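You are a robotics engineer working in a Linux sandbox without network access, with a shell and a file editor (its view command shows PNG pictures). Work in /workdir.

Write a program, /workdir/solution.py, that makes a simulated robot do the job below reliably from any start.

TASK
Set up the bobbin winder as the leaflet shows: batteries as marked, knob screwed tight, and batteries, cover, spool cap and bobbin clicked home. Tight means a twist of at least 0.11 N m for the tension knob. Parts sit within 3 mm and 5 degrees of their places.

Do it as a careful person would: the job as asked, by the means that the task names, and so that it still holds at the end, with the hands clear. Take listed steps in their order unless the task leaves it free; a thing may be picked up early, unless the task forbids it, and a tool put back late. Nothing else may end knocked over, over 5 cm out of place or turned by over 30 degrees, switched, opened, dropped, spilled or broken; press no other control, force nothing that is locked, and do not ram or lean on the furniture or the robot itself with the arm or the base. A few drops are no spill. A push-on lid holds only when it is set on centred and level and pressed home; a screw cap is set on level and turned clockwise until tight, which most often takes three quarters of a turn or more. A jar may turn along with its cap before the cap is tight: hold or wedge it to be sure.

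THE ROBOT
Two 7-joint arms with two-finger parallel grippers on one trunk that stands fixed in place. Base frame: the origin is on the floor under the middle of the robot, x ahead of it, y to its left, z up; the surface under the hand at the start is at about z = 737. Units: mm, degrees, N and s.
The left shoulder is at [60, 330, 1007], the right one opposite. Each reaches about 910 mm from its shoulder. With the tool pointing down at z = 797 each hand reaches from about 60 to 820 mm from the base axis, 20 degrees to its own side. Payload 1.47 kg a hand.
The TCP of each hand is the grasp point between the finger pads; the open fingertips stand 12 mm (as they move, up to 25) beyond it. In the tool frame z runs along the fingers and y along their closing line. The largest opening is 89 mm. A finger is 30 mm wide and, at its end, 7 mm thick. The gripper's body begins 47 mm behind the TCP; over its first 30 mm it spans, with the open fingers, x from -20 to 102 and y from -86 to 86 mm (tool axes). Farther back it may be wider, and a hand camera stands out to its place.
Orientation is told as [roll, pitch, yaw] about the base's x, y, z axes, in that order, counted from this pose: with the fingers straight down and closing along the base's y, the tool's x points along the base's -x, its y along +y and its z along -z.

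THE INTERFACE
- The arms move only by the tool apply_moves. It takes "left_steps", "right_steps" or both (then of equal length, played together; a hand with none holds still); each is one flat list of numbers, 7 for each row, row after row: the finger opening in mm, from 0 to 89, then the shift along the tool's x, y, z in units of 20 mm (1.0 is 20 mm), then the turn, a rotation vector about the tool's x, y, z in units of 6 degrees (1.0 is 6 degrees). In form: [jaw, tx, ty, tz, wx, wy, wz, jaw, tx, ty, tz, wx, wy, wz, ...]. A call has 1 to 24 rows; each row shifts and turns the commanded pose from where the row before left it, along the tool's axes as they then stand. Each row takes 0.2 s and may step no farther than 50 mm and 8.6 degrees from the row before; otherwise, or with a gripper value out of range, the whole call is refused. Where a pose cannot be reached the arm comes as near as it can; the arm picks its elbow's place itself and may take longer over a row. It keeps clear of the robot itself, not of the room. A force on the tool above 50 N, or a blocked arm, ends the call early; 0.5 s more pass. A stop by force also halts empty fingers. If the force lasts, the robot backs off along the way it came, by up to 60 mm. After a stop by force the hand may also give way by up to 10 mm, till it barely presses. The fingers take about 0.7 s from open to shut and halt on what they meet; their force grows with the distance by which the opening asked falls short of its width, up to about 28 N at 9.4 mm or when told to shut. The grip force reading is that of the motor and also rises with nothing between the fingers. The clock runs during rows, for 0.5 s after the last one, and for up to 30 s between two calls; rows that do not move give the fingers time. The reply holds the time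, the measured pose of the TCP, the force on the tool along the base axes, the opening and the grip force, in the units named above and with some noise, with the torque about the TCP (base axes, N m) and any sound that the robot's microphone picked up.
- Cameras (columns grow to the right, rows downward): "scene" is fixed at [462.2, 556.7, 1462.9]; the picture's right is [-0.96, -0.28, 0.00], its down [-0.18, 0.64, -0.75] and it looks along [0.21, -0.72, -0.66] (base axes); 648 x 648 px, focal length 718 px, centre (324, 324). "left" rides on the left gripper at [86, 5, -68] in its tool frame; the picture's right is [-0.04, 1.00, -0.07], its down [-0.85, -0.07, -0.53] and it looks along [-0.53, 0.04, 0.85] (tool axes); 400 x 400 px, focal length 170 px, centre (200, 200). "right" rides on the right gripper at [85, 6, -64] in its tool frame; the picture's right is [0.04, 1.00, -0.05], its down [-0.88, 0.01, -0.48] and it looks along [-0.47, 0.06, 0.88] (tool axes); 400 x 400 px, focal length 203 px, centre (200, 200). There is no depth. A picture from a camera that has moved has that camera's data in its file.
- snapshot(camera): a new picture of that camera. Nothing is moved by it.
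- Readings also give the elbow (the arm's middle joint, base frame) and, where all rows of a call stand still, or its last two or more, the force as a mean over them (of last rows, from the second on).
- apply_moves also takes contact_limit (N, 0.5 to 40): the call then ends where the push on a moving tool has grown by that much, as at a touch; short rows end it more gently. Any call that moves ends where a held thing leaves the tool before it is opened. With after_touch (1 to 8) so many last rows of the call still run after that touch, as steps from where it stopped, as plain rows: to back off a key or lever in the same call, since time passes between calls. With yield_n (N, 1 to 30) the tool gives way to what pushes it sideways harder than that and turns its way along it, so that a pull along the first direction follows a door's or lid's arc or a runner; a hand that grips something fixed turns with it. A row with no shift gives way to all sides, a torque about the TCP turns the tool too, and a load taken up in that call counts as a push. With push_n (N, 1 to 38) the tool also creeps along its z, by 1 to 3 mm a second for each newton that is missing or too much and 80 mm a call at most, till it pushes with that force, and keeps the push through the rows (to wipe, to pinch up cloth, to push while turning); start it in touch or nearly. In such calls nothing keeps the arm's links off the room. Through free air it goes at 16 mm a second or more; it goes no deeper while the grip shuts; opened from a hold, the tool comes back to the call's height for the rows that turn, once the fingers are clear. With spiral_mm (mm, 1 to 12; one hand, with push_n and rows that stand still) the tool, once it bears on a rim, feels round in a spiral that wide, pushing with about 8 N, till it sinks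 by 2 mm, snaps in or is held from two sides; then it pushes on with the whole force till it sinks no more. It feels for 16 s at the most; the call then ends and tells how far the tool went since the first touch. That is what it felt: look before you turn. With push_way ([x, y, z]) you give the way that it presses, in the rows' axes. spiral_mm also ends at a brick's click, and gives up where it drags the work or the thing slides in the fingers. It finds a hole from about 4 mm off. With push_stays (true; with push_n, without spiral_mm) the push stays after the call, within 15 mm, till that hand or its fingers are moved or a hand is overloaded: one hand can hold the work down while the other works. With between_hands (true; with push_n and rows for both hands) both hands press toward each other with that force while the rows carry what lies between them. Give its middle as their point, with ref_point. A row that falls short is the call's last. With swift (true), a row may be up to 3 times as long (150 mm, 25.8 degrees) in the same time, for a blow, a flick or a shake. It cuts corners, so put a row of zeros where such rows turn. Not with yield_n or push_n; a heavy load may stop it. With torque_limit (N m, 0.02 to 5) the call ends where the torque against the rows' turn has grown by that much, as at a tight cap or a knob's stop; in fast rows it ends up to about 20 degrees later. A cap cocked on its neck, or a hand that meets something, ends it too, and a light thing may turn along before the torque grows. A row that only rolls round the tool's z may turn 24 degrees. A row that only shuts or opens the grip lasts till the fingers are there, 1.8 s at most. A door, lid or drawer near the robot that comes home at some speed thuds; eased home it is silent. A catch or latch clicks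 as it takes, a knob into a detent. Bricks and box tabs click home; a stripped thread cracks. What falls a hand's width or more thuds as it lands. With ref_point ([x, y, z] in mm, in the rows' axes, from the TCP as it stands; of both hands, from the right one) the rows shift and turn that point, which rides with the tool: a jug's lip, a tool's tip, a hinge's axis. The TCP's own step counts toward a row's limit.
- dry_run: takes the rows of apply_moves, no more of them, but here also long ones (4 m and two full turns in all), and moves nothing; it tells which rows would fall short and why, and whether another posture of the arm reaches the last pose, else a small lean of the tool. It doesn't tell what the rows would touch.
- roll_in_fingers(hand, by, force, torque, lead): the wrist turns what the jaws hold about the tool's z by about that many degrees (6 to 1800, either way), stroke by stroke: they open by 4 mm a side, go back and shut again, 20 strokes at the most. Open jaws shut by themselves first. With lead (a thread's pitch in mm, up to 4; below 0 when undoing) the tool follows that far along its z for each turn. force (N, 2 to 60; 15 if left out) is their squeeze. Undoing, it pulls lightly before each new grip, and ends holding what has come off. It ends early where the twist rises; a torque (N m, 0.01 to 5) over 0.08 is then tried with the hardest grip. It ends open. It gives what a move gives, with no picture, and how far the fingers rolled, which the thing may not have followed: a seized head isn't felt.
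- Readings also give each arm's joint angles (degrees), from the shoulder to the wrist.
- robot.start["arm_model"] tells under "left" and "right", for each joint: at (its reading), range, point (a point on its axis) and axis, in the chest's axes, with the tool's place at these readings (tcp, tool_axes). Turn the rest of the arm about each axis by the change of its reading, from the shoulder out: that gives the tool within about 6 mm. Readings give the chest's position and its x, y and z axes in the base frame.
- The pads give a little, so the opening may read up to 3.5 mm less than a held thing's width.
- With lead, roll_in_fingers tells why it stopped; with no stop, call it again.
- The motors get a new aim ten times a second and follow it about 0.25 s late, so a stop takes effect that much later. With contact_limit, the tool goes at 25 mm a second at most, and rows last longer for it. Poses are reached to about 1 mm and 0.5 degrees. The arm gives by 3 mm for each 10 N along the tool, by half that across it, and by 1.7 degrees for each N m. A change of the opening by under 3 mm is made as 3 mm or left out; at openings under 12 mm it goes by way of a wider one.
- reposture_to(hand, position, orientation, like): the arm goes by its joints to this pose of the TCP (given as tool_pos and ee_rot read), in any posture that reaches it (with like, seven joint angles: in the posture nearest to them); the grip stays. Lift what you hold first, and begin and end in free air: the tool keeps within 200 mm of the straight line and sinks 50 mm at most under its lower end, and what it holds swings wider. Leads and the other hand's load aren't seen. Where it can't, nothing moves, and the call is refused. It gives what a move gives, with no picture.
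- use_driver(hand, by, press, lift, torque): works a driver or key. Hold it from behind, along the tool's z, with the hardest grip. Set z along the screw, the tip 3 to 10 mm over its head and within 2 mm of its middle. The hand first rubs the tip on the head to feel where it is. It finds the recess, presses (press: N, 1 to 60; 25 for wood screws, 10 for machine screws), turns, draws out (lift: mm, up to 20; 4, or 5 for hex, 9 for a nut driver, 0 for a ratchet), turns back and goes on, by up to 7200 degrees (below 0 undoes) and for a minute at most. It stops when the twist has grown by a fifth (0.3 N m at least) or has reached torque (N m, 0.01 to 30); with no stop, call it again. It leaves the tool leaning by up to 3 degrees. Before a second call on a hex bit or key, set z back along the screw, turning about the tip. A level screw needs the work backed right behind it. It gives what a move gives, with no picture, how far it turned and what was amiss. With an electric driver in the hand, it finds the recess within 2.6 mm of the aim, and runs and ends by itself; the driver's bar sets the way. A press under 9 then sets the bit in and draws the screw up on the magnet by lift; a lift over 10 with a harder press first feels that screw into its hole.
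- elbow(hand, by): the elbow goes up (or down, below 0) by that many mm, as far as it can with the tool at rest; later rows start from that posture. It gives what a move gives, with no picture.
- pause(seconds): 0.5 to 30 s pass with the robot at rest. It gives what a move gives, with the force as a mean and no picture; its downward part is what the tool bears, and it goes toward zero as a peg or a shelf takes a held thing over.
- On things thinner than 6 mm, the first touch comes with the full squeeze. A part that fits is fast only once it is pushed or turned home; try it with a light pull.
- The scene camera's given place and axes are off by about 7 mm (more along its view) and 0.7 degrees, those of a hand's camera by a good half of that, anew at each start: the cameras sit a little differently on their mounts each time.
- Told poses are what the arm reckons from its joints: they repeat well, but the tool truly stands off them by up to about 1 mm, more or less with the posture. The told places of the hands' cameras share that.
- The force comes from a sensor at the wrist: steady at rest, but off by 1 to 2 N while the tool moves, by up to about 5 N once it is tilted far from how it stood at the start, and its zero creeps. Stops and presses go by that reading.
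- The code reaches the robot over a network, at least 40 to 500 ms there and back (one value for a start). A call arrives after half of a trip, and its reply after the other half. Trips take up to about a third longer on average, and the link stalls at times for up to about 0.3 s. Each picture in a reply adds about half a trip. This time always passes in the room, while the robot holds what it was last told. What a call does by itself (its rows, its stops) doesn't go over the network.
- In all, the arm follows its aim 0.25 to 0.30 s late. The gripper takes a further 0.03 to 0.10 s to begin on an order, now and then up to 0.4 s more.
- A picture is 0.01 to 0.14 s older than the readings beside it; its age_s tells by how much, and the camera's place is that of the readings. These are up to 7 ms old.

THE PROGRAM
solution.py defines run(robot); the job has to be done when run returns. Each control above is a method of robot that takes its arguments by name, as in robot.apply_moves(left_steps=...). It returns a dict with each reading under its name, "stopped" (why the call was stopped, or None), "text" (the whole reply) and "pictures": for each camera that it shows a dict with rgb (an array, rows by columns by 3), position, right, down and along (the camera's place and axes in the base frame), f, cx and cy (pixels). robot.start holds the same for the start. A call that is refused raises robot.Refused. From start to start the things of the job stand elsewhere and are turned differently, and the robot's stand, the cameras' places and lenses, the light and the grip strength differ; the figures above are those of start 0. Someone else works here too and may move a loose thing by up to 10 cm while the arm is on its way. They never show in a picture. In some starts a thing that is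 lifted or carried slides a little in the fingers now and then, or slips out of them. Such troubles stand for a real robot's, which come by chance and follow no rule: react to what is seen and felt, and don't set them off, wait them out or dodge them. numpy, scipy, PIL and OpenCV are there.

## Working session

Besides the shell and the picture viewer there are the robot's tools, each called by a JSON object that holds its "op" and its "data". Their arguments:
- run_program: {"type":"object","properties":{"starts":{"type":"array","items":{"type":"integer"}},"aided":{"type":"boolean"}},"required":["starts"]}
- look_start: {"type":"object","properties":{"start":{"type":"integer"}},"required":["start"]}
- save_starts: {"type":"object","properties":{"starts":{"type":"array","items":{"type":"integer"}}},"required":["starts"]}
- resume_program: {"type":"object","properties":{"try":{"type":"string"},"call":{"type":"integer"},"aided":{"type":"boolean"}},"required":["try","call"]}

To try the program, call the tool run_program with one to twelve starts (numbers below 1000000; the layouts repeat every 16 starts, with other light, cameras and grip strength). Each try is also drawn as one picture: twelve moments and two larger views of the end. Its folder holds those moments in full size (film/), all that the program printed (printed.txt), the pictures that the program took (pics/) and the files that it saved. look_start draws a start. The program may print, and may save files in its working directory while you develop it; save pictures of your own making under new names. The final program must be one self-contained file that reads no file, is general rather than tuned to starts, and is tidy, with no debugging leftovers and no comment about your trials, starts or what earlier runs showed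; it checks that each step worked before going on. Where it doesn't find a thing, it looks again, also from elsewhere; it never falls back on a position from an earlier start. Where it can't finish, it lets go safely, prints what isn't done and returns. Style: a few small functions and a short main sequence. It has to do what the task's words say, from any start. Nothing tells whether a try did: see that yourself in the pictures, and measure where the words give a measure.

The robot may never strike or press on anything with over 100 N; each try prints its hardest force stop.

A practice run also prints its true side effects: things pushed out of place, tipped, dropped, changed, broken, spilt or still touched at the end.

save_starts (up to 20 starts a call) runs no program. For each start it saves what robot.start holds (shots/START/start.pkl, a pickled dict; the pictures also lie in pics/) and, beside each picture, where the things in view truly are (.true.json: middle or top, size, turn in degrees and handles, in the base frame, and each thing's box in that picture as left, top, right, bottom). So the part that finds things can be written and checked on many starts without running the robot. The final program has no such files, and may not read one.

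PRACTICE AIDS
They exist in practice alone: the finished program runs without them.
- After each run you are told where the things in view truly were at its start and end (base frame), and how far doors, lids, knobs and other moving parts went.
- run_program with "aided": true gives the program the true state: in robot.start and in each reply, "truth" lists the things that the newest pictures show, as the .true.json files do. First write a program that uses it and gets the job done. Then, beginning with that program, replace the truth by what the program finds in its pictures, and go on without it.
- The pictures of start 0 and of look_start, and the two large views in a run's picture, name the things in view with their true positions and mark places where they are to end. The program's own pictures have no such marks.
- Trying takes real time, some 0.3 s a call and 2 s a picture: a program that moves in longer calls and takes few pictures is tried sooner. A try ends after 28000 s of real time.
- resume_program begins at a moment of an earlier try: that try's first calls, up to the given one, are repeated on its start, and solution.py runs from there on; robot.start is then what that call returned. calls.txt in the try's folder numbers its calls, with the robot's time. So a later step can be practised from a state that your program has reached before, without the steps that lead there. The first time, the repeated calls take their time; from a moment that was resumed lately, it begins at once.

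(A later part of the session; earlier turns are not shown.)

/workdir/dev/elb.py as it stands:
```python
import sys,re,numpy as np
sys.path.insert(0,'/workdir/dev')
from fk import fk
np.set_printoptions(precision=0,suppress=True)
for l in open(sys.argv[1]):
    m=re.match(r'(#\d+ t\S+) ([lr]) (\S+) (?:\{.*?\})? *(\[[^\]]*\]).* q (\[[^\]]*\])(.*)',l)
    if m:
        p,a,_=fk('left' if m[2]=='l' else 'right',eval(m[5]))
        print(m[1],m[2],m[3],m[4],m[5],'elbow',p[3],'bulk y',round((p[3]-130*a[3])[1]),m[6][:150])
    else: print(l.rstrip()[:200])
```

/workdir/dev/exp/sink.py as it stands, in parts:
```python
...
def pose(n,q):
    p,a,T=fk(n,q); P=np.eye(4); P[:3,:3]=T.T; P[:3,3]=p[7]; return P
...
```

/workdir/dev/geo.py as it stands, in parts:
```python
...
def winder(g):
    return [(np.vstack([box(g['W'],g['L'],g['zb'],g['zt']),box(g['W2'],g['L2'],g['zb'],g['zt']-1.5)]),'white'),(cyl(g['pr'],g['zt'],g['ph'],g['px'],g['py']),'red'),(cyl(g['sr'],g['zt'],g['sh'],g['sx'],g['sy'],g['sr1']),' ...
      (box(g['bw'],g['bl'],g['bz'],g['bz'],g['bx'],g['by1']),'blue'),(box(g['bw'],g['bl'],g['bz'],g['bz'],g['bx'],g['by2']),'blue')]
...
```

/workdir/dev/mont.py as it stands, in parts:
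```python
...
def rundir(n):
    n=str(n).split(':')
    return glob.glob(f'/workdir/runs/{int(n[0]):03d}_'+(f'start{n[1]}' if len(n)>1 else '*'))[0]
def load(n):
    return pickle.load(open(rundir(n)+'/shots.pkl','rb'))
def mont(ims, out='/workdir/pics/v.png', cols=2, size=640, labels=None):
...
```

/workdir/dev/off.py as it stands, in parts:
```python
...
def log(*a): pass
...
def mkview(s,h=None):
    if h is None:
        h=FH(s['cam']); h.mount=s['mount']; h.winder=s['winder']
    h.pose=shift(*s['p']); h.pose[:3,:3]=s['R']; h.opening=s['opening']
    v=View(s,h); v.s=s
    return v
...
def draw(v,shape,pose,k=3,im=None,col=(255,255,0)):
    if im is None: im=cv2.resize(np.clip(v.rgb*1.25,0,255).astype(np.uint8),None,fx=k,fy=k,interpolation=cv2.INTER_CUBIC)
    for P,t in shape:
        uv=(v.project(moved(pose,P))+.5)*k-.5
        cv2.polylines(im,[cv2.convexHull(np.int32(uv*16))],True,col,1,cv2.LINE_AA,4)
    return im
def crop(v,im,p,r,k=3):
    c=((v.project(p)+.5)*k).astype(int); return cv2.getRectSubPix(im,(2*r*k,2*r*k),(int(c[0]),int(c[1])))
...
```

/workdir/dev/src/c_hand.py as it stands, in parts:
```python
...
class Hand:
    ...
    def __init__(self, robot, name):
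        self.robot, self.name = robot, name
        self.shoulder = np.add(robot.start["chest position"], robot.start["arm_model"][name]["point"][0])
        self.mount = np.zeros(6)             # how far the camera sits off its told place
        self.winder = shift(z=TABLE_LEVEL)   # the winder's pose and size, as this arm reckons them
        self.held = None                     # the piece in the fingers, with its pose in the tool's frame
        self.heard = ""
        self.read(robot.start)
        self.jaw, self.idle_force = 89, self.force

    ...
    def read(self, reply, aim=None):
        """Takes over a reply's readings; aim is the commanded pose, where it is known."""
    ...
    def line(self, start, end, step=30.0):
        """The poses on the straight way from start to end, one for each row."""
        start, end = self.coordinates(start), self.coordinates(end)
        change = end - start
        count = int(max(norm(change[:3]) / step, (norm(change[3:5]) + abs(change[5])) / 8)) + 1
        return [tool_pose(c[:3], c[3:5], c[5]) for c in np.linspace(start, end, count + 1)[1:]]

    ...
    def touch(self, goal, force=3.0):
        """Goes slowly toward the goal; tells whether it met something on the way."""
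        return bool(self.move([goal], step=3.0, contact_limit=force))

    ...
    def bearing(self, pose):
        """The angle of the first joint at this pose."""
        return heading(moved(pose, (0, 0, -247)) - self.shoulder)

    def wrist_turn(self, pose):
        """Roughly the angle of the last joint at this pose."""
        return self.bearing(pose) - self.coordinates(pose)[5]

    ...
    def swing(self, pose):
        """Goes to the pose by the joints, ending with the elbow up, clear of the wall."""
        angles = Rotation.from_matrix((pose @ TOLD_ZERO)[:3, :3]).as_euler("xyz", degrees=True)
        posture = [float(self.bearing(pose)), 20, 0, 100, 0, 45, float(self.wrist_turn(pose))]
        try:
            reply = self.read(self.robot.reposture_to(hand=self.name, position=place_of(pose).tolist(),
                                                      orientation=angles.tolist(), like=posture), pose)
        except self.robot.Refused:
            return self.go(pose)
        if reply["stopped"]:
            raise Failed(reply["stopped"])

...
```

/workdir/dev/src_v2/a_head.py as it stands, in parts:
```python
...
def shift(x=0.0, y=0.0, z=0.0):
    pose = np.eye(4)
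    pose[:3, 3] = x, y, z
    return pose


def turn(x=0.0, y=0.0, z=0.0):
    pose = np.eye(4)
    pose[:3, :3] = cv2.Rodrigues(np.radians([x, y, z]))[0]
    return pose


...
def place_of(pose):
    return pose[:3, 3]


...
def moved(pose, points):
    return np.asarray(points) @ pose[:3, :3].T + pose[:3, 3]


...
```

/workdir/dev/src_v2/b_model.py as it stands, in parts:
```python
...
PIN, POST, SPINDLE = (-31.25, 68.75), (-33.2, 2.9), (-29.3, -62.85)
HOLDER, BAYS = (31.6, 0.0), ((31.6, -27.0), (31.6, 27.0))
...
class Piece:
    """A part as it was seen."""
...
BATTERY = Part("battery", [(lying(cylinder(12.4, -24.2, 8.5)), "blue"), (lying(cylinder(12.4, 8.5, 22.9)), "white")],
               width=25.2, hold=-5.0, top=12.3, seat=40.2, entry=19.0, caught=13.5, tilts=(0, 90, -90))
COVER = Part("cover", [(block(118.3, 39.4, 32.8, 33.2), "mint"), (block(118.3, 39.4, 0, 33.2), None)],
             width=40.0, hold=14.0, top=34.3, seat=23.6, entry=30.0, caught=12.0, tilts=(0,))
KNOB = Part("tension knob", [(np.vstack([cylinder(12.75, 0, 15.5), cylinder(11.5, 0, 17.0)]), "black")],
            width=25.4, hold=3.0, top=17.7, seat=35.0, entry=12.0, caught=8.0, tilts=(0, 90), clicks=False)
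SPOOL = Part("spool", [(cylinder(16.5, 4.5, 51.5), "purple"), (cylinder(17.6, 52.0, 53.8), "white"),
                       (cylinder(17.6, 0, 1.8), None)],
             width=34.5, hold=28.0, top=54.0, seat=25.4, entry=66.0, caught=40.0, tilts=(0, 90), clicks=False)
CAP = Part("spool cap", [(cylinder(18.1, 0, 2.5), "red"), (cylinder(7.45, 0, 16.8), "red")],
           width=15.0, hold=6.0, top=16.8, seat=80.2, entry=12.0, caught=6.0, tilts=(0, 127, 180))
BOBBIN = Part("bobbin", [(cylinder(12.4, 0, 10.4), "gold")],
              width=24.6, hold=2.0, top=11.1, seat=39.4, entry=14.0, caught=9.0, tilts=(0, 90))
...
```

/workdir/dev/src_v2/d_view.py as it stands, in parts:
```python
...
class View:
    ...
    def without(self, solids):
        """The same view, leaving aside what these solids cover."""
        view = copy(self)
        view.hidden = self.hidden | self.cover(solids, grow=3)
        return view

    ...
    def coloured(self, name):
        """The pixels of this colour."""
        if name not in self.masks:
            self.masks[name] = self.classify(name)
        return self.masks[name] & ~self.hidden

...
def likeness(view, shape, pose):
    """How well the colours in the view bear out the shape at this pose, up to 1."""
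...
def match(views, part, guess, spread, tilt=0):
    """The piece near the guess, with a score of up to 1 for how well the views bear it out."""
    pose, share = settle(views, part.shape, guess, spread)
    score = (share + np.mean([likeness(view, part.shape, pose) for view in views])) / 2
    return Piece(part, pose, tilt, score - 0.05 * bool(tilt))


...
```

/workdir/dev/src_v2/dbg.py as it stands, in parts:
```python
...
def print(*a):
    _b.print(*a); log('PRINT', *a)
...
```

```bash
cd /workdir; python3 dev/summ.py 16; python3 dev/fk.py >/dev/null; for s in 4 6 7 12 13; do python3 dev/elb.py runs/016_start$s/log.txt | grep " r " | grep -o "bulk y -[0-9]*" | sort -k3 -n | head -1; grep -c leant runs/016_start$s/log.txt; done; grep -n -B8 -A6 "stops so far" runs/016_start12/log.txt | head -18 | cut -c1-400
```

```text
start4 | batt L7 t7.6 d6.8 *snap p1.1 | batt L6 t7.5 d6.7 *snap p-0.3 | cove L6 t24.0 d5.7 *snap p-0.5 | knob R2 t4.0 d3.9 p4.4 k1.4 k0.1 p-0.3 | spoo R4 t0.3 d0.2 seated[-0.2,-0.1,1.4]0.76 p-0.1 | cap R5 t8.6 d0.6 *snap p-0.4 | bobb R2 h0.0 T[-15.6,-64.0,-0.5] R2 t11.6 *snap S[-1.0,-0.7,-0.2] d-0.3 seated[0.6,-0.6,4.9]0.65 p-0.0 cpu 12.44
start6 | batt L7 h0.09 T[-73.5,12.8,1.1] L7 t8.9 d8.9 seated[-0.3,0.5,8.2]0.73 *snap p1.0 | batt L6 t7.9 d7.5 seated[-0.0,0.2,6.5]0.77 *snap p1.3 | cove L14 t1.5 d1.3 *snap p-0.6 | knob R2 t6.0 d5.8 p6.1 k3.4 k1.1 k0.7 p0.1 | spoo R4 t0.1 d0.1 p0.6 | cap R5 t1.2 d1.1 *snap p-0.1 | bobb R2 t1.5 *snap d0.1 p0.2 cpu 13.87
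start7 | batt L7 t7.9 d7.4 seated[-0.3,0.1,7.5]0.69 *snap p0.1 | batt L6 t8.1 d6.8 seated[-0.2,0.2,6.2]0.74 *snap p-0.2 | cove L6 t19.7 d1.3 *snap p-0.5 | knob R2 t5.4 d5.4 p5.5 k3.2 k1.5 k0.8 p-0.5 | spoo R2 t0.0 d0.1 seated[-0.4,-0.1,0.5]0.61 p0.3 | cap R3 t10.6 S[-1.3,-1.5,1.2] d0.9 *snap p-0.1 | bobb R2 t11.2 d0.9 seated[0.3,0.5,3.8]0.68 *snap p-0.3 cpu 10.13
start12 | batt L13 t8.6 d6.9 seated[-0.2,0.2,6.7]0.73 *snap p0.0 | batt L11 t8.5 d8.2 seated[-0.1,0.1,7.5]0.74 *snap p-0.8 | cove L17 t24.5 S[-1.7,0.5,9.8] d9.2 *snap p-0.9 | knob R2 t8.3 d4.2 p4.5 k1.6 k-1.0 p-0.5 | spoo R2 h0.57 t0.2 d0.1 p-0.1 | cap R3 t7.5 d0.7 *snap p-0.5 | bobb R2 t1.2 d1.0 *snap p-0.6 cpu 10.35
start13 | batt L7 t7.2 d6.6 seated[0.1,-0.1,7.4]0.75 *snap p-0.2 | batt L5 t7.9 d7.7 seated[0.7,-0.2,7.3]0.77 *snap p1.3 | cove L4 t1.9 d1.6 *snap p-0.6 | knob R3 t6.2 d6.1 p6.3 k4.9 k2.7 k1.7 p-0.3 | spoo R2 t0.3 d0.2 p0.2 | cap R3 h0.0 T[32.6,52.4,0.1] R4 t1.0 d0.8 *snap p-0.1 | bobb R2 t6.2 d0.8 *snap p-0.1 cpu 13.22
bulk y -466
0
bulk y -479
0
bulk y -488
0
bulk y -482
0
bulk y -486
0
38-#35 shot 7 left look_at<gauge
39-#36 t56.1 l repos0  [627.1, -77.7, 904.1] [24.3, 6.2, -138.9] F [0.0, 0.3, 0.2] M [-0.05, 0.02, -0.02] jaw 88.8 0.1 q [-94, -66, 100, 87, 80, 61, 37]
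40-#37 t57.2 l apply2  [626.8, -77.8, 904.5] [24.4, 6.2, -138.9] F [0.1, 0.4, 0.5] M [-0.04, 0.03, -0.03] jaw 88.8 0.1 q [-94, -65, 100, 87, 80, 61, 37]
41-#38 shot 8 left look_at<gauge
42-measure [682.65, -110.4, 748.4] -11.43 212.71 [-2.78, -2.45, 4.2, 0.14, -0.39, -0.03] 0.91
43-#39 t59.2 l apply1  [626.8, -77.8, 904.5] [24.4, 6.2, -138.9] F [0.1, 0.3, 0.6] M [-0.03, 0.04, -0.02] jaw 0.0 23.3 q [-94, -65, 100, 87, 80, 61, 37]
44-#40 t63.7 l repos0  [675.4, -141.5, 902.3] [-0.3, 30.0, 168.5] F [0.2, 0.4, 0.0] M [-0.04, 0.02, -0.02] jaw 0.0 22.6 q [35, 49, 8, 64, -31, 42, 46]
45-#41 t65.4 l apply4  [674.5, -141.0, 813.0] [0.1, 30.0, 168.8] F [0.1, 0.4, 0.4] M [-0.05, 0.04, -0.03] jaw 0.0 22.4 q [36, 56, 5, 67, -33, 33, 51]
46:#42 t67.3 l apply9 {'contact_limit': 3.0} [674.9, -141.7, 801.9] [0.1, 30.3, 168.8] F [-0.1, 0.8, 0.7] M [-0.1, 0.04, -0.06] jaw 0.0 0.2 q [36, 57, 5, 67, -33, 32, 52] stops so far: 1, the hardest at 50 N stopped in row 6 (left hand): the force on the tool passed its limit at 50 N (the readings are from after the stop); the commanded pose is now the measured one
47:#43 t68.6 l apply3  [674.9, -142.1, 801.9] [0.1, 30.1, 168.8] F [0.1, 0.7, 2.8] M [-0.04, 0.04, -0.04] jaw 0.0 0.0 q [36, 57, 5, 67, -33, 32, 52] stops so far: 1, the hardest at 50 N
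48-touched -0.04 [675.13, -141.44, 801.94, -5.94, -29.41, -11.43]
49-measure [682.66, -110.41, 748.37] -11.42 212.76 [-2.78, -2.46, 4.17, 0.13, -0.39, -0.04] 0.91
50-mark -44.20000076293945
51-mark -46.099998474121094
52-===== battery
53:#44 t70.4 l apply5  [675.4, -142.2, 903.3] [0.1, 30.1, 168.8] F [-0.2, 0.3, 0.4] M [-0.03, 0.0, -0.03] jaw 0.0 0.1 q [35, 49, 8, 65, -30, 42, 46] stops so far: 1, the hardest at 50 N
54:#45 t72.0 l apply1  [675.2, -142.3, 902.8] [0.1, 30.1, 168.7] F [-0.1, 0.2, 0.3] M [-0.03, 0.0, -0.02] jaw 88.4 0.0 q [35, 49, 8, 65, -30, 42, 46] stops so far: 1, the hardest at 50 N
55:#46 t74.2 l repos0  [719.3, 133.0, 906.0] [-20.8, 14.2, 105.3] F [0.1, 0.1, -0.1] M [-0.03, -0.01, -0.03] jaw 88.4 0.2 q [-29, 48, 61, 91, -59, 45, -22] stops so far: 1, the hardest at 50 N
```

```bash
cd /workdir && python3 - <<'E'
import pickle
s=pickle.load(open('shots/4/start.pkl','rb'))
print(s['arm_model']['left'])
E
python3 dev/elb.py runs/016_start4/log.txt | grep "repos" | cut -c1-130 | awk 'NR<18 || NR>52' | head -60; python3 dev/elb.py runs/016_start4/log.txt | grep "bulk y -46[2-9]"
```

```text
{'at': [-14.47, 8.46, -27.62, 89.43, 3.95, 83.04, 137.7], 'range': [[-175.0, 175.0], [-116.0, 118.0], [-175.0, 175.0], [-3.0, 181.0], [-175.0, 175.0], [-95.0, 178.0], [-175.0, 175.0]], 'point': [[60.0, 330.0, 0.0], [60.0, 330.0, 0.0], [101.8, 340.8, 289.8], [140.2, 375.8, 283.0], [402.2, 607.0, 318.4], [402.2, 607.0, 318.4], [458.4, 658.2, 221.5]], 'axis': [[0.0, 0.0, -1.0], [-0.2498, 0.9683, 0.0], [-0.1425, -0.0368, -0.9891], [-0.6653, 0.7435, 0.0682], [-0.7342, -0.6681, 0.1206], [-0.673, 0.7396, -0.0002], [-0.0006, -0.0002, 1.0]], 'slides': [False, False, False, False, False, False, False], 'tcp': [458.5, 658.2, 71.7], 'tool_axes': [[-1.0, 0.0, -0.0006], [0.0, 1.0,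 0.0002], [0.0006, 0.0002, -1.0]]}
#1 t3.9 r repos0 [460.0, -330.0, 967.3] [0, -20, 0, 140, 0, 50, 0] elbow [   9. -330. 1300.] bulk y -460 
#2 t7.5 l repos0 [459.9, 330.0, 967.5] [0, -20, 0, 140, 0, 50, 0] elbow [   9.  330. 1300.] bulk y 200 
#3 t9.7 r repos0 [591.9, -75.2, 986.8] [24, 6, 0, 115, 0, 33, 0] elbow [ 136. -296. 1293.] bulk y -415 
#7 t15.4 r repos0 [617.0, -7.1, 901.1] [13, 23, 17, 108, -14, 24, -65] elbow [ 213. -279. 1257.] bulk y -392 
#10 t19.2 r repos0 [594.0, -15.4, 995.5] [19, 10, 11, 110, -3, 31, 2] elbow [ 153. -287. 1287.] bulk y -400 
#13 t22.4 r repos0 [651.8, 19.5, 905.1] [30, 43, 0, 64, 0, 66, 0] elbow [ 266. -211. 1185.] bulk y -323 
#16 t26.2 r repos0 [611.6, 1.5, 901.4] [45, 23, -15, 108, 12, 25, 67] elbow [ 184. -226. 1257.] bulk y -336 
#20 t31.9 r repos0 [659.6, 3.3, 889.3] [29, 50, 0, 55, 0, 74, -10] elbow [ 286. -205. 1155.] bulk y -319 
#26 t43.0 r repos0 [460.0, -330.4, 966.8] [0, -20, 0, 140, 0, 49, 0] elbow [   9. -330. 1300.] bulk y -460 
#28 t47.5 l repos0 [614.6, 62.6, 901.4] [-39, 84, 100, 108, -98, 79, -29] elbow [ 318.  473. 1047.] bulk y 482 
#31 t51.8 l repos0 [591.1, 68.8, 995.0] [0, 5, 27, 117, -4, 29, 3] elbow [ 132.  306. 1295.] bulk y 190 
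#34 t55.1 l repos0 [650.4, 38.5, 905.8] [5, 40, 30, 76, -21, 64, 11] elbow [ 280.  284. 1202.] bulk y 177 
#37 t59.5 l repos0 [609.8, 54.1, 900.3] [-89, -48, 104, 109, 69, 46, 32] elbow [ 107.  103. 1194.] bulk y 19 
#41 t66.4 l repos0 [660.1, 3.7, 889.5] [15, 52, 26, 55, -21, 76, 1] elbow [ 305.  241. 1150.] bulk y 137 
#47 t77.2 l repos0 [665.8, 247.6, 897.7] [-45, 30, 57, 113, -48, 31, -22] elbow [ 212.  420. 1246.] bulk y 303 
#50 t81.7 l repos0 [665.3, 239.0, 897.7] [53, 25, -47, 114, 38, 26, 29] elbow [ 185.  228. 1257.] bulk y 106 
#54 t88.3 l repos0 [702.3, 223.5, 890.5] [11, 40, -2, 72, 2, 67, 3] elbow [ 285.  288. 1198.] bulk y 160 
#300 t608.7 r repos0 [605.1, 1.4, 897.9] [47, 22, -16, 109, 13, 23, 46] elbow [ 177. -225. 1260.] bulk y -335 
#303 t613.0 r repos0 [609.8, -6.2, 896.9] [19, 22, 11, 109, -9, 23, -49] elbow [ 206. -269. 1259.] bulk y -382 
#306 t616.5 r repos0 [460.4, -330.5, 967.8] [0, -20, 0, 140, 0, 50, 0] elbow [   9. -330. 1300.] bulk y -460 
#309 t622.1 l repos0 [640.9, 99.0, 891.5] [13, 34, 10, 82, -6, 63, 20] elbow [ 259.  275. 1221.] bulk y 154 
#318 t637.5 l repos0 [459.8, 330.4, 967.5] [0, -20, 0, 140, 0, 50, 0] elbow [   9.  330. 1300.] bulk y 200 
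#320 t640.4 r repos0 [657.7, -236.2, 897.1] [32, 17, -24, 117, 16, 21, 44] elbow [ 183. -278. 1273.] bulk y -406 
#323 t644.6 r repos0 [657.8, -245.7, 897.1] [-10, 17, 19, 118, -12, 20, -46] elbow [ 194. -336. 1273.] bulk y -464 
#327 t650.2 r repos0 [715.1, -230.8, 891.8] [9, 34, 0, 84, -1, 51, 8] elbow [ 265. -298. 1221.] bulk y -426 
#349 t687.1 r repos0 [604.9, 2.2, 896.1] [47, 23, -16, 109, 14, 23, 45] elbow [ 180. -222. 1257.] bulk y -332 
#352 t691.3 r repos0 [609.6, -5.6, 896.7] [10, 23, 21, 109, -17, 24, -43] elbow [ 214. -284. 1258.] bulk y -396 
#355 t695.5 r repos0 [460.1, -328.9, 966.9] [0, -20, 0, 140, 0, 50, 0] elbow [   9. -330. 1300.] bulk y -460 
#358 t702.0 l repos0 [641.1, 99.3, 890.1] [2, 36, 26, 81, -17, 65, 11] elbow [ 269.  300. 1216.] bulk y 185 
#369 t721.3 l repos0 [460.4, 329.8, 966.9] [0, -20, 0, 140, 0, 50, 0] elbow [   9.  330. 1300.] bulk y 200 
#371 t725.3 r repos0 [543.1, -215.0, 897.1] [9, -1, 4, 141, 0, 15, 56] elbow [ 106. -319. 1301.] bulk y -446 
#374 t729.9 r repos0 [544.7, -224.4, 897.1] [12, -1, 0, 141, 1, 14, -56] elbow [ 106. -320. 1301.] bulk y -447 
#378 t735.0 r repos0 [607.6, -206.4, 890.2] [12, 21, 0, 101, 0, 56, -6] elbow [ 211. -298. 1262.] bulk y -425 
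#383 t742.1 r repos0 [541.9, -215.8, 896.8] [18, -1, -5, 142, -1, 14, 56] elbow [ 106. -320. 1301.] bulk y -446 
#386 t746.7 r repos0 [544.4, -224.8, 896.9] [20, -1, -8, 141, 0, 15, -56] elbow [ 107. -321. 1301.] bulk y -448 
#390 t751.8 r repos0 [589.1, -279.0, 889.8] [5, 16, 0, 109, 0, 54, -1] elbow [ 191. -319. 1274.] bulk y -448 
#410 t785.6 r repos0 [606.6, 2.4, 897.2] [47, 23, -16, 109, 13, 23, 46] elbow [ 180. -222. 1257.] bulk y -332 
#413 t790.2 r repos0 [610.8, -5.6, 897.3] [46, 23, -16, 109, 14, 24, -65] elbow [ 182. -224. 1257.] bulk y -335 
#417 t795.6 r repos0 [631.3, -25.4, 890.7] [28, 39, 0, 73, 0, 67, 3] elbow [ 259. -224. 1202.] bulk y -339 
#425 t809.3 r repos0 [459.5, -329.7, 967.1] [0, -20, 0, 140, 0, 50, 0] elbow [   9. -330. 1300.] bulk y -460 
#323 t644.6 r repos0 [657.8, -245.7, 897.1] [-10, 17, 19, 118, -12, 20, -46] elbow [ 194. -336. 1273.] bulk y -464 
#324 t645.7 r apply2 [657.8, -245.9, 897.0] [-10, 17, 18, 118, -12, 20, -46] elbow [ 194. -337. 1273.] bulk y -466 
#326 t648.1 r apply1 [658.8, -245.5, 896.9] [-10, 17, 18, 117, -12, 20, -46] elbow [ 194. -337. 1273.] bulk y -466 
```

```bash
cd /workdir && python3 - <<'E'
def sub(f,a,b,n=1):
    s=open(f).read(); assert s.count(a)>=1,(f,a); s=s.replace(a,b); open(f,'w').write(s)
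c='dev/src/c_hand.py'
sub(c,'''        posture = [float(self.bearing(pose)), 20, 0, 100, 0, 45, float(self.wrist_turn(pose))]
''','''        lean = np.degrees(np.arcsin((turn(z=-self.bearing(pose)) @ pose)[0, 2]))
        posture = np.array([self.sense * self.bearing(pose), 20, 0, 100, 0, 60 - lean, self.sense * self.wrist_turn(pose)])
''')
sub(c,'like=posture)','like=posture.tolist())')
sub(c,'''        self.mount = np.zeros(6) ''','''        self.sense = robot.start["arm_model"][name]["axis"][0][2]
        self.mount = np.zeros(6) ''')
sub(c,'step=3.0, contact_limit','step=2.0, contact_limit')
E
cat dev/off.py; cat dev/mont.py; grep -n "shot\|seated\|=====" runs/016_start7/log.txt | cut -c1-80 | tr '\n' ';' | cut -c1-3000
```

```text
import sys; sys.path.insert(0,'/workdir/dev')
from mont import *
import os, time
exec(''.join(open(f).read() for f in sorted(glob.glob('/workdir/dev/src/?_*.py'))))
def log(*a): pass
class FH:
    def __init__(s,name): s.name=name; s.mount=np.zeros(6); s.winder=shift(z=745); s.shoulder=np.array([60,330 if name=='left' else -330,1007.])
    stretch=Hand.stretch; level=Hand.level; wrist_turn=Hand.wrist_turn; coordinates=Hand.coordinates
def mkview(s,h=None):
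    if h is None:
        h=FH(s['cam']); h.mount=s['mount']; h.winder=s['winder']
    h.pose=shift(*s['p']); h.pose[:3,:3]=s['R']; h.opening=s['opening']
    v=View(s,h); v.s=s
    return v
def truths(S):
    T={}
    for s in S:
        d={}
        for t in s.get('truth') or []: d.setdefault(t['name'],[]).append(t)
        for k,v in d.items():
            if len(v)>=len(T.get(k,[])): T[k]=v
    return T
def draw(v,shape,pose,k=3,im=None,col=(255,255,0)):
    if im is None: im=cv2.resize(np.clip(v.rgb*1.25,0,255).astype(np.uint8),None,fx=k,fy=k,interpolation=cv2.INTER_CUBIC)
    for P,t in shape:
        uv=(v.project(moved(pose,P))+.5)*k-.5
        cv2.polylines(im,[cv2.convexHull(np.int32(uv*16))],True,col,1,cv2.LINE_AA,4)
    return im
def crop(v,im,p,r,k=3):
    c=((v.project(p)+.5)*k).astype(int); return cv2.getRectSubPix(im,(2*r*k,2*r*k),(int(c[0]),int(c[1])))
RUNS=['6:9']+[f'7:{i}' for i in (0,2,3,4,5,6,7,8,10,12)]
np.set_printoptions(precision=2,suppress=True,linewidth=200)

NAMES={'battery':BATTERY,'battery cover':COVER,'tension knob':KNOB,'large thread spool':SPOOL,'spool cap':CAP,'large bobbin':BOBBIN}
import sys,pickle,cv2,numpy as np,glob
def rundir(n):
    n=str(n).split(':')
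    return glob.glob(f'/workdir/runs/{int(n[0]):03d}_'+(f'start{n[1]}' if len(n)>1 else '*'))[0]
def load(n):
    return pickle.load(open(rundir(n)+'/shots.pkl','rb'))
def mont(ims, out='/workdir/pics/v.png', cols=2, size=640, labels=None):
    rows=(len(ims)+cols-1)//cols
    h=int(size*ims[0].shape[0]/ims[0].shape[1])
    M=np.zeros((rows*h,cols*size,3),np.uint8)
    for i,im in enumerate(ims):
        im=cv2.resize(np.ascontiguousarray(im),(size,h),interpolation=cv2.INTER_CUBIC)
        if im.ndim==2: im=np.dstack([im]*3)
        if labels: cv2.putText(im,str(labels[i]),(4,14),0,0.5,(255,255,0),1)
        M[(i//cols)*h:(i//cols+1)*h,(i%cols)*size:(i%cols+1)*size]=im
    cv2.imwrite(out,M[...,::-1])
if __name__=='__main__':
    S=load(sys.argv[1]); idx=eval(sys.argv[2]) if len(sys.argv)>2 else range(len(S))
    cols=int(sys.argv[3]) if len(sys.argv)>3 else 2
    size=int(sys.argv[4]) if len(sys.argv)>4 else 640
    crop=eval(sys.argv[5]) if len(sys.argv)>5 else None
    mont([S[i]['rgb'] if crop is None else S[i]['rgb'][crop[1]:crop[3],crop[0]:crop[2]] for i in idx],cols=cols,size=size,labels=[f"{i} {S[i].get('tag','')}" for i in idx])
5:#5 shot 0 right look_at<find_winder;8:#8 shot 1 right look_at<gauge;11:#11 shot 2 right look_at<gauge;14:#14 shot 3 right look_at<gauge;17:#17 shot 4 right look_at<gauge;33:#30 shot 5 left look_at<gauge;36:#33 shot 6 left look_at<gauge;39:#36 shot 7 left look_at<gauge;42:#39 shot 8 left look_at<gauge;54:===== battery;59:#50 shot 9 left look_at<look_twice;62:#53 shot 10 left look_at<look_twice;68:#57 shot 11 left pick_up<fetch;75:#62 shot 12 left set_on<fit_part;96:#79 shot 13 right look_at<look_twice;99:#82 shot 14 right look_at<look_twice;101:seated [-0.32, 0.06, 7.53] 0.69;116:===== battery;123:#100 shot 15 left look_at<look_twice;126:#103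 shot 16 left look_at<look_twice;132:#107 shot 17 left pick_up<fetch;140:#113 shot 18 left set_on<fit_part;160:#129 shot 19 right look_at<look_twice;163:#132 shot 20 right look_at<look_twice;165:seated [-0.21, 0.19, 6.19] 0.74;180:===== cover;187:#150 shot 21 left look_at<look_twice;190:#153 shot 22 left look_at<look_twice;196:#157 shot 23 left pick_up<fetch;204:#163 shot 24 left set_on<fit_part;231:#186 shot 25 right look_at<look_twice;234:#189 shot 26 right look_at<look_twice;236:seated [-0.1, -0.72, -0.99] 0.9;255:===== tension knob;260:#209 shot 27 right look_at<look_twice;263:#212 shot 28 right look_at<look_twice;269:#216 shot 29 right pick_up<fetch;276:#221 shot 30 right set_on<fit_part;292:#233 shot 31 right look_at<look_twice;295:#236 shot 32 right look_at<look_twice;297:seated [-0.09, 0.15, 4.97] 0.92;341:===== spool;346:#276 shot 33 right look_at<look_twice;349:#279 shot 34 right look_at<look_twice;355:#283 shot 35 right pick_up<fetch;362:#288 shot 36 right set_on<fit_part;379:#301 shot 37 right look_at<look_twice;382:#304 shot 38 right look_at<look_twice;384:seated [-0.42, -0.13, 0.54] 0.61;398:===== spool cap;405:#321 shot 39 right look_at<look_twice;408:#324 shot 40 right look_at<look_twice;414:#328 shot 41 right pick_up<fetch;421:#333 shot 42 right set_on<fit_part;441:#348 shot 43 right look_at<look_twice;444:#351 shot 44 right look_at<look_twice;446:seated [-0.26, -0.22, 0.27] 0.98;462:===== bobbin;468:#369 shot 45 right look_at<look_twice;471:#372 shot 46 right look_at<look_twice;477:#376 shot 47 right pick_up<fetch;484:#381 shot 48 right set_on<fit_part;505:#398 shot 49 right look_at<look_twice;508:#401 shot 50 right look_at<look_twice;510:seated [0.3, 0.47, 3.79] 0.68;
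```

```bash
cd /workdir && sed -i 's/wrist_turn=Hand.wrist_turn;/wrist_turn=Hand.wrist_turn; bearing=Hand.bearing;/' dev/off.py && cat > dev/seat.py <<'E'
from off import *
import re
def pairs(run):
    out=[];sh=[]
    for l in open(rundir(run)+'/log.txt'):
        m=re.match(r'#\d+ shot (\d+)',l)
        if m: sh.append(int(m[1]))
        if l.startswith('====='): out.append(None)
        if l.startswith('seated'): out[-1]=sh[-2:]
    return out
steps=[(BATTERY,b,-90) for b in BAYS]+[(COVER, HOLDER, 90), (KNOB, POST, 0), (SPOOL, PIN, 0), (CAP, PIN, 0), (BOBBIN, SPINDLE, 0)]
goals=[Piece(p, shift(*s, p.seat) @ turn(z=y)) for p,s,y in steps]
def judge(views,goal,fitted):
    hand,part=views[0].hand,goal.part
    views=[v.without([moved(hand.winder@f.pose,f.part.points) for f in fitted if f.part is part]) for v in views]
    piece=match(views,part,hand.winder@goal.pose@shift(z=4),(2,2,4,2))
    lk=np.mean([likeness(v,part.shape,piece.pose) for v in views])
    return piece,place_of(inv(hand.winder@goal.pose)@piece.pose),lk
if __name__=='__main__':
    ims=[]
    for run in sys.argv[1:]:
        S=load(run); line=[run]
        for k,p in enumerate(pairs(run)):
            if not p: continue
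            v0=mkview(S[p[0]]); views=[v0,mkview(S[p[1]],v0.hand)]
            piece,off,lk=judge(views,goals[k],goals[:k])
            line.append(f'{goals[k].part.name[-4:]} {2*piece.score-lk:.2f}/{lk:.2f} z{off[2]:.0f}')
            if k<6:
                q,o,l=judge(views,goals[k+1],goals[:k+1]); line.append(f'| ({2*q.score-l:.2f}/{l:.2f})')
            if run==sys.argv[1] and k in (0,4,6):
                for v in views:
                    c=place_of(piece.pose)+(0,0,piece.part.top/2)
                    ims.append(crop(v,draw(v,piece.part.shape,piece.pose,4),c,45,4))
                    m=np.dstack([v.coloured(piece.part.shape[0][1]),v.coloured('white'),v.coloured('white')]).astype(np.uint8)*255
                    ims.append(crop(v,draw(v,piece.part.shape,piece.pose,4,cv2.resize(m,None,fx=4,fy=4,interpolation=0)),c,45,4))
        print(*line)
    mont(ims,cols=4,size=280)
E
python3 dev/seat.py 16:7 16:4 16:6 16:12 16:13 14:14 14:15
```

```text
16:7 tery 0.61/0.76 z8 | (0.24/0.38) tery 0.69/0.77 z6 | (0.23/0.00) over 0.91/0.90 z-1 | (0.16/0.18) knob 0.99/0.84 z5 | (0.27/0.19) pool 0.68/0.54 z1 | (0.19/0.00)  cap 0.99/0.96 z0 | (0.14/0.00) bbin 0.76/0.60 z4
16:4 tery 0.78/0.85 z7 | (0.27/0.34) tery 0.80/0.81 z6 | (0.24/0.00) over 1.00/0.90 z0 | (0.22/0.00) knob 0.89/0.79 z4 | (0.35/0.20) pool 0.87/0.63 z1 | (0.49/0.00)  cap 1.00/0.94 z1 | (0.21/0.00) bbin 0.76/0.59 z5
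16:6 tery 0.65/0.80 z8 | (0.26/0.36) tery 0.72/0.81 z7 | (0.28/0.00) over 0.95/0.91 z-1 | (0.31/0.17) knob 0.93/0.83 z6 | (0.27/0.19) pool 0.97/0.69 z1 | (0.18/0.00)  cap 1.00/0.90 z1 | (0.13/0.00) bbin 0.88/0.81 z1
16:12 tery 0.67/0.79 z7 | (0.25/0.34) tery 0.68/0.79 z7 | (0.30/0.00) over 0.98/0.91 z-0 | (0.30/0.18) knob 0.96/0.83 z5 | (0.26/0.15) pool 0.90/0.69 z1 | (0.33/0.00)  cap 0.98/0.92 z1 | (0.23/0.00) bbin 0.86/0.84 z2
16:13 tery 0.67/0.84 z7 | (0.29/0.38) tery 0.70/0.84 z7 | (0.36/0.00) over 0.86/0.88 z-1 | (0.28/0.23) knob 0.99/0.89 z6 | (0.28/0.22) pool 0.87/0.70 z1 | (0.09/0.00)  cap 1.00/0.93 z0 | (0.23/0.00) bbin 0.96/0.81 z1
14:14 tery 0.69/0.89 z7 | (0.20/0.37) tery 0.77/0.87 z7 | (0.23/0.00) over 0.94/0.91 z-2 | (0.20/0.00) knob 0.99/0.85 z6 | (0.28/0.17) pool 0.93/0.69 z1 | (0.03/0.00)  cap 0.98/0.93 z1 | (0.16/0.00) bbin 0.93/0.86 z2
14:15 tery 0.64/0.85 z7 | (0.25/0.41) tery 0.74/0.86 z6 | (0.32/0.00) over 0.95/0.89 z-1 | (0.17/0.00) knob 0.96/0.84 z4 | (0.34/0.25) pool 0.85/0.71 z0 | (0.28/0.00)  cap 1.00/0.91 z-1 | (0.19/0.00) bbin 0.82/0.71 z6
```

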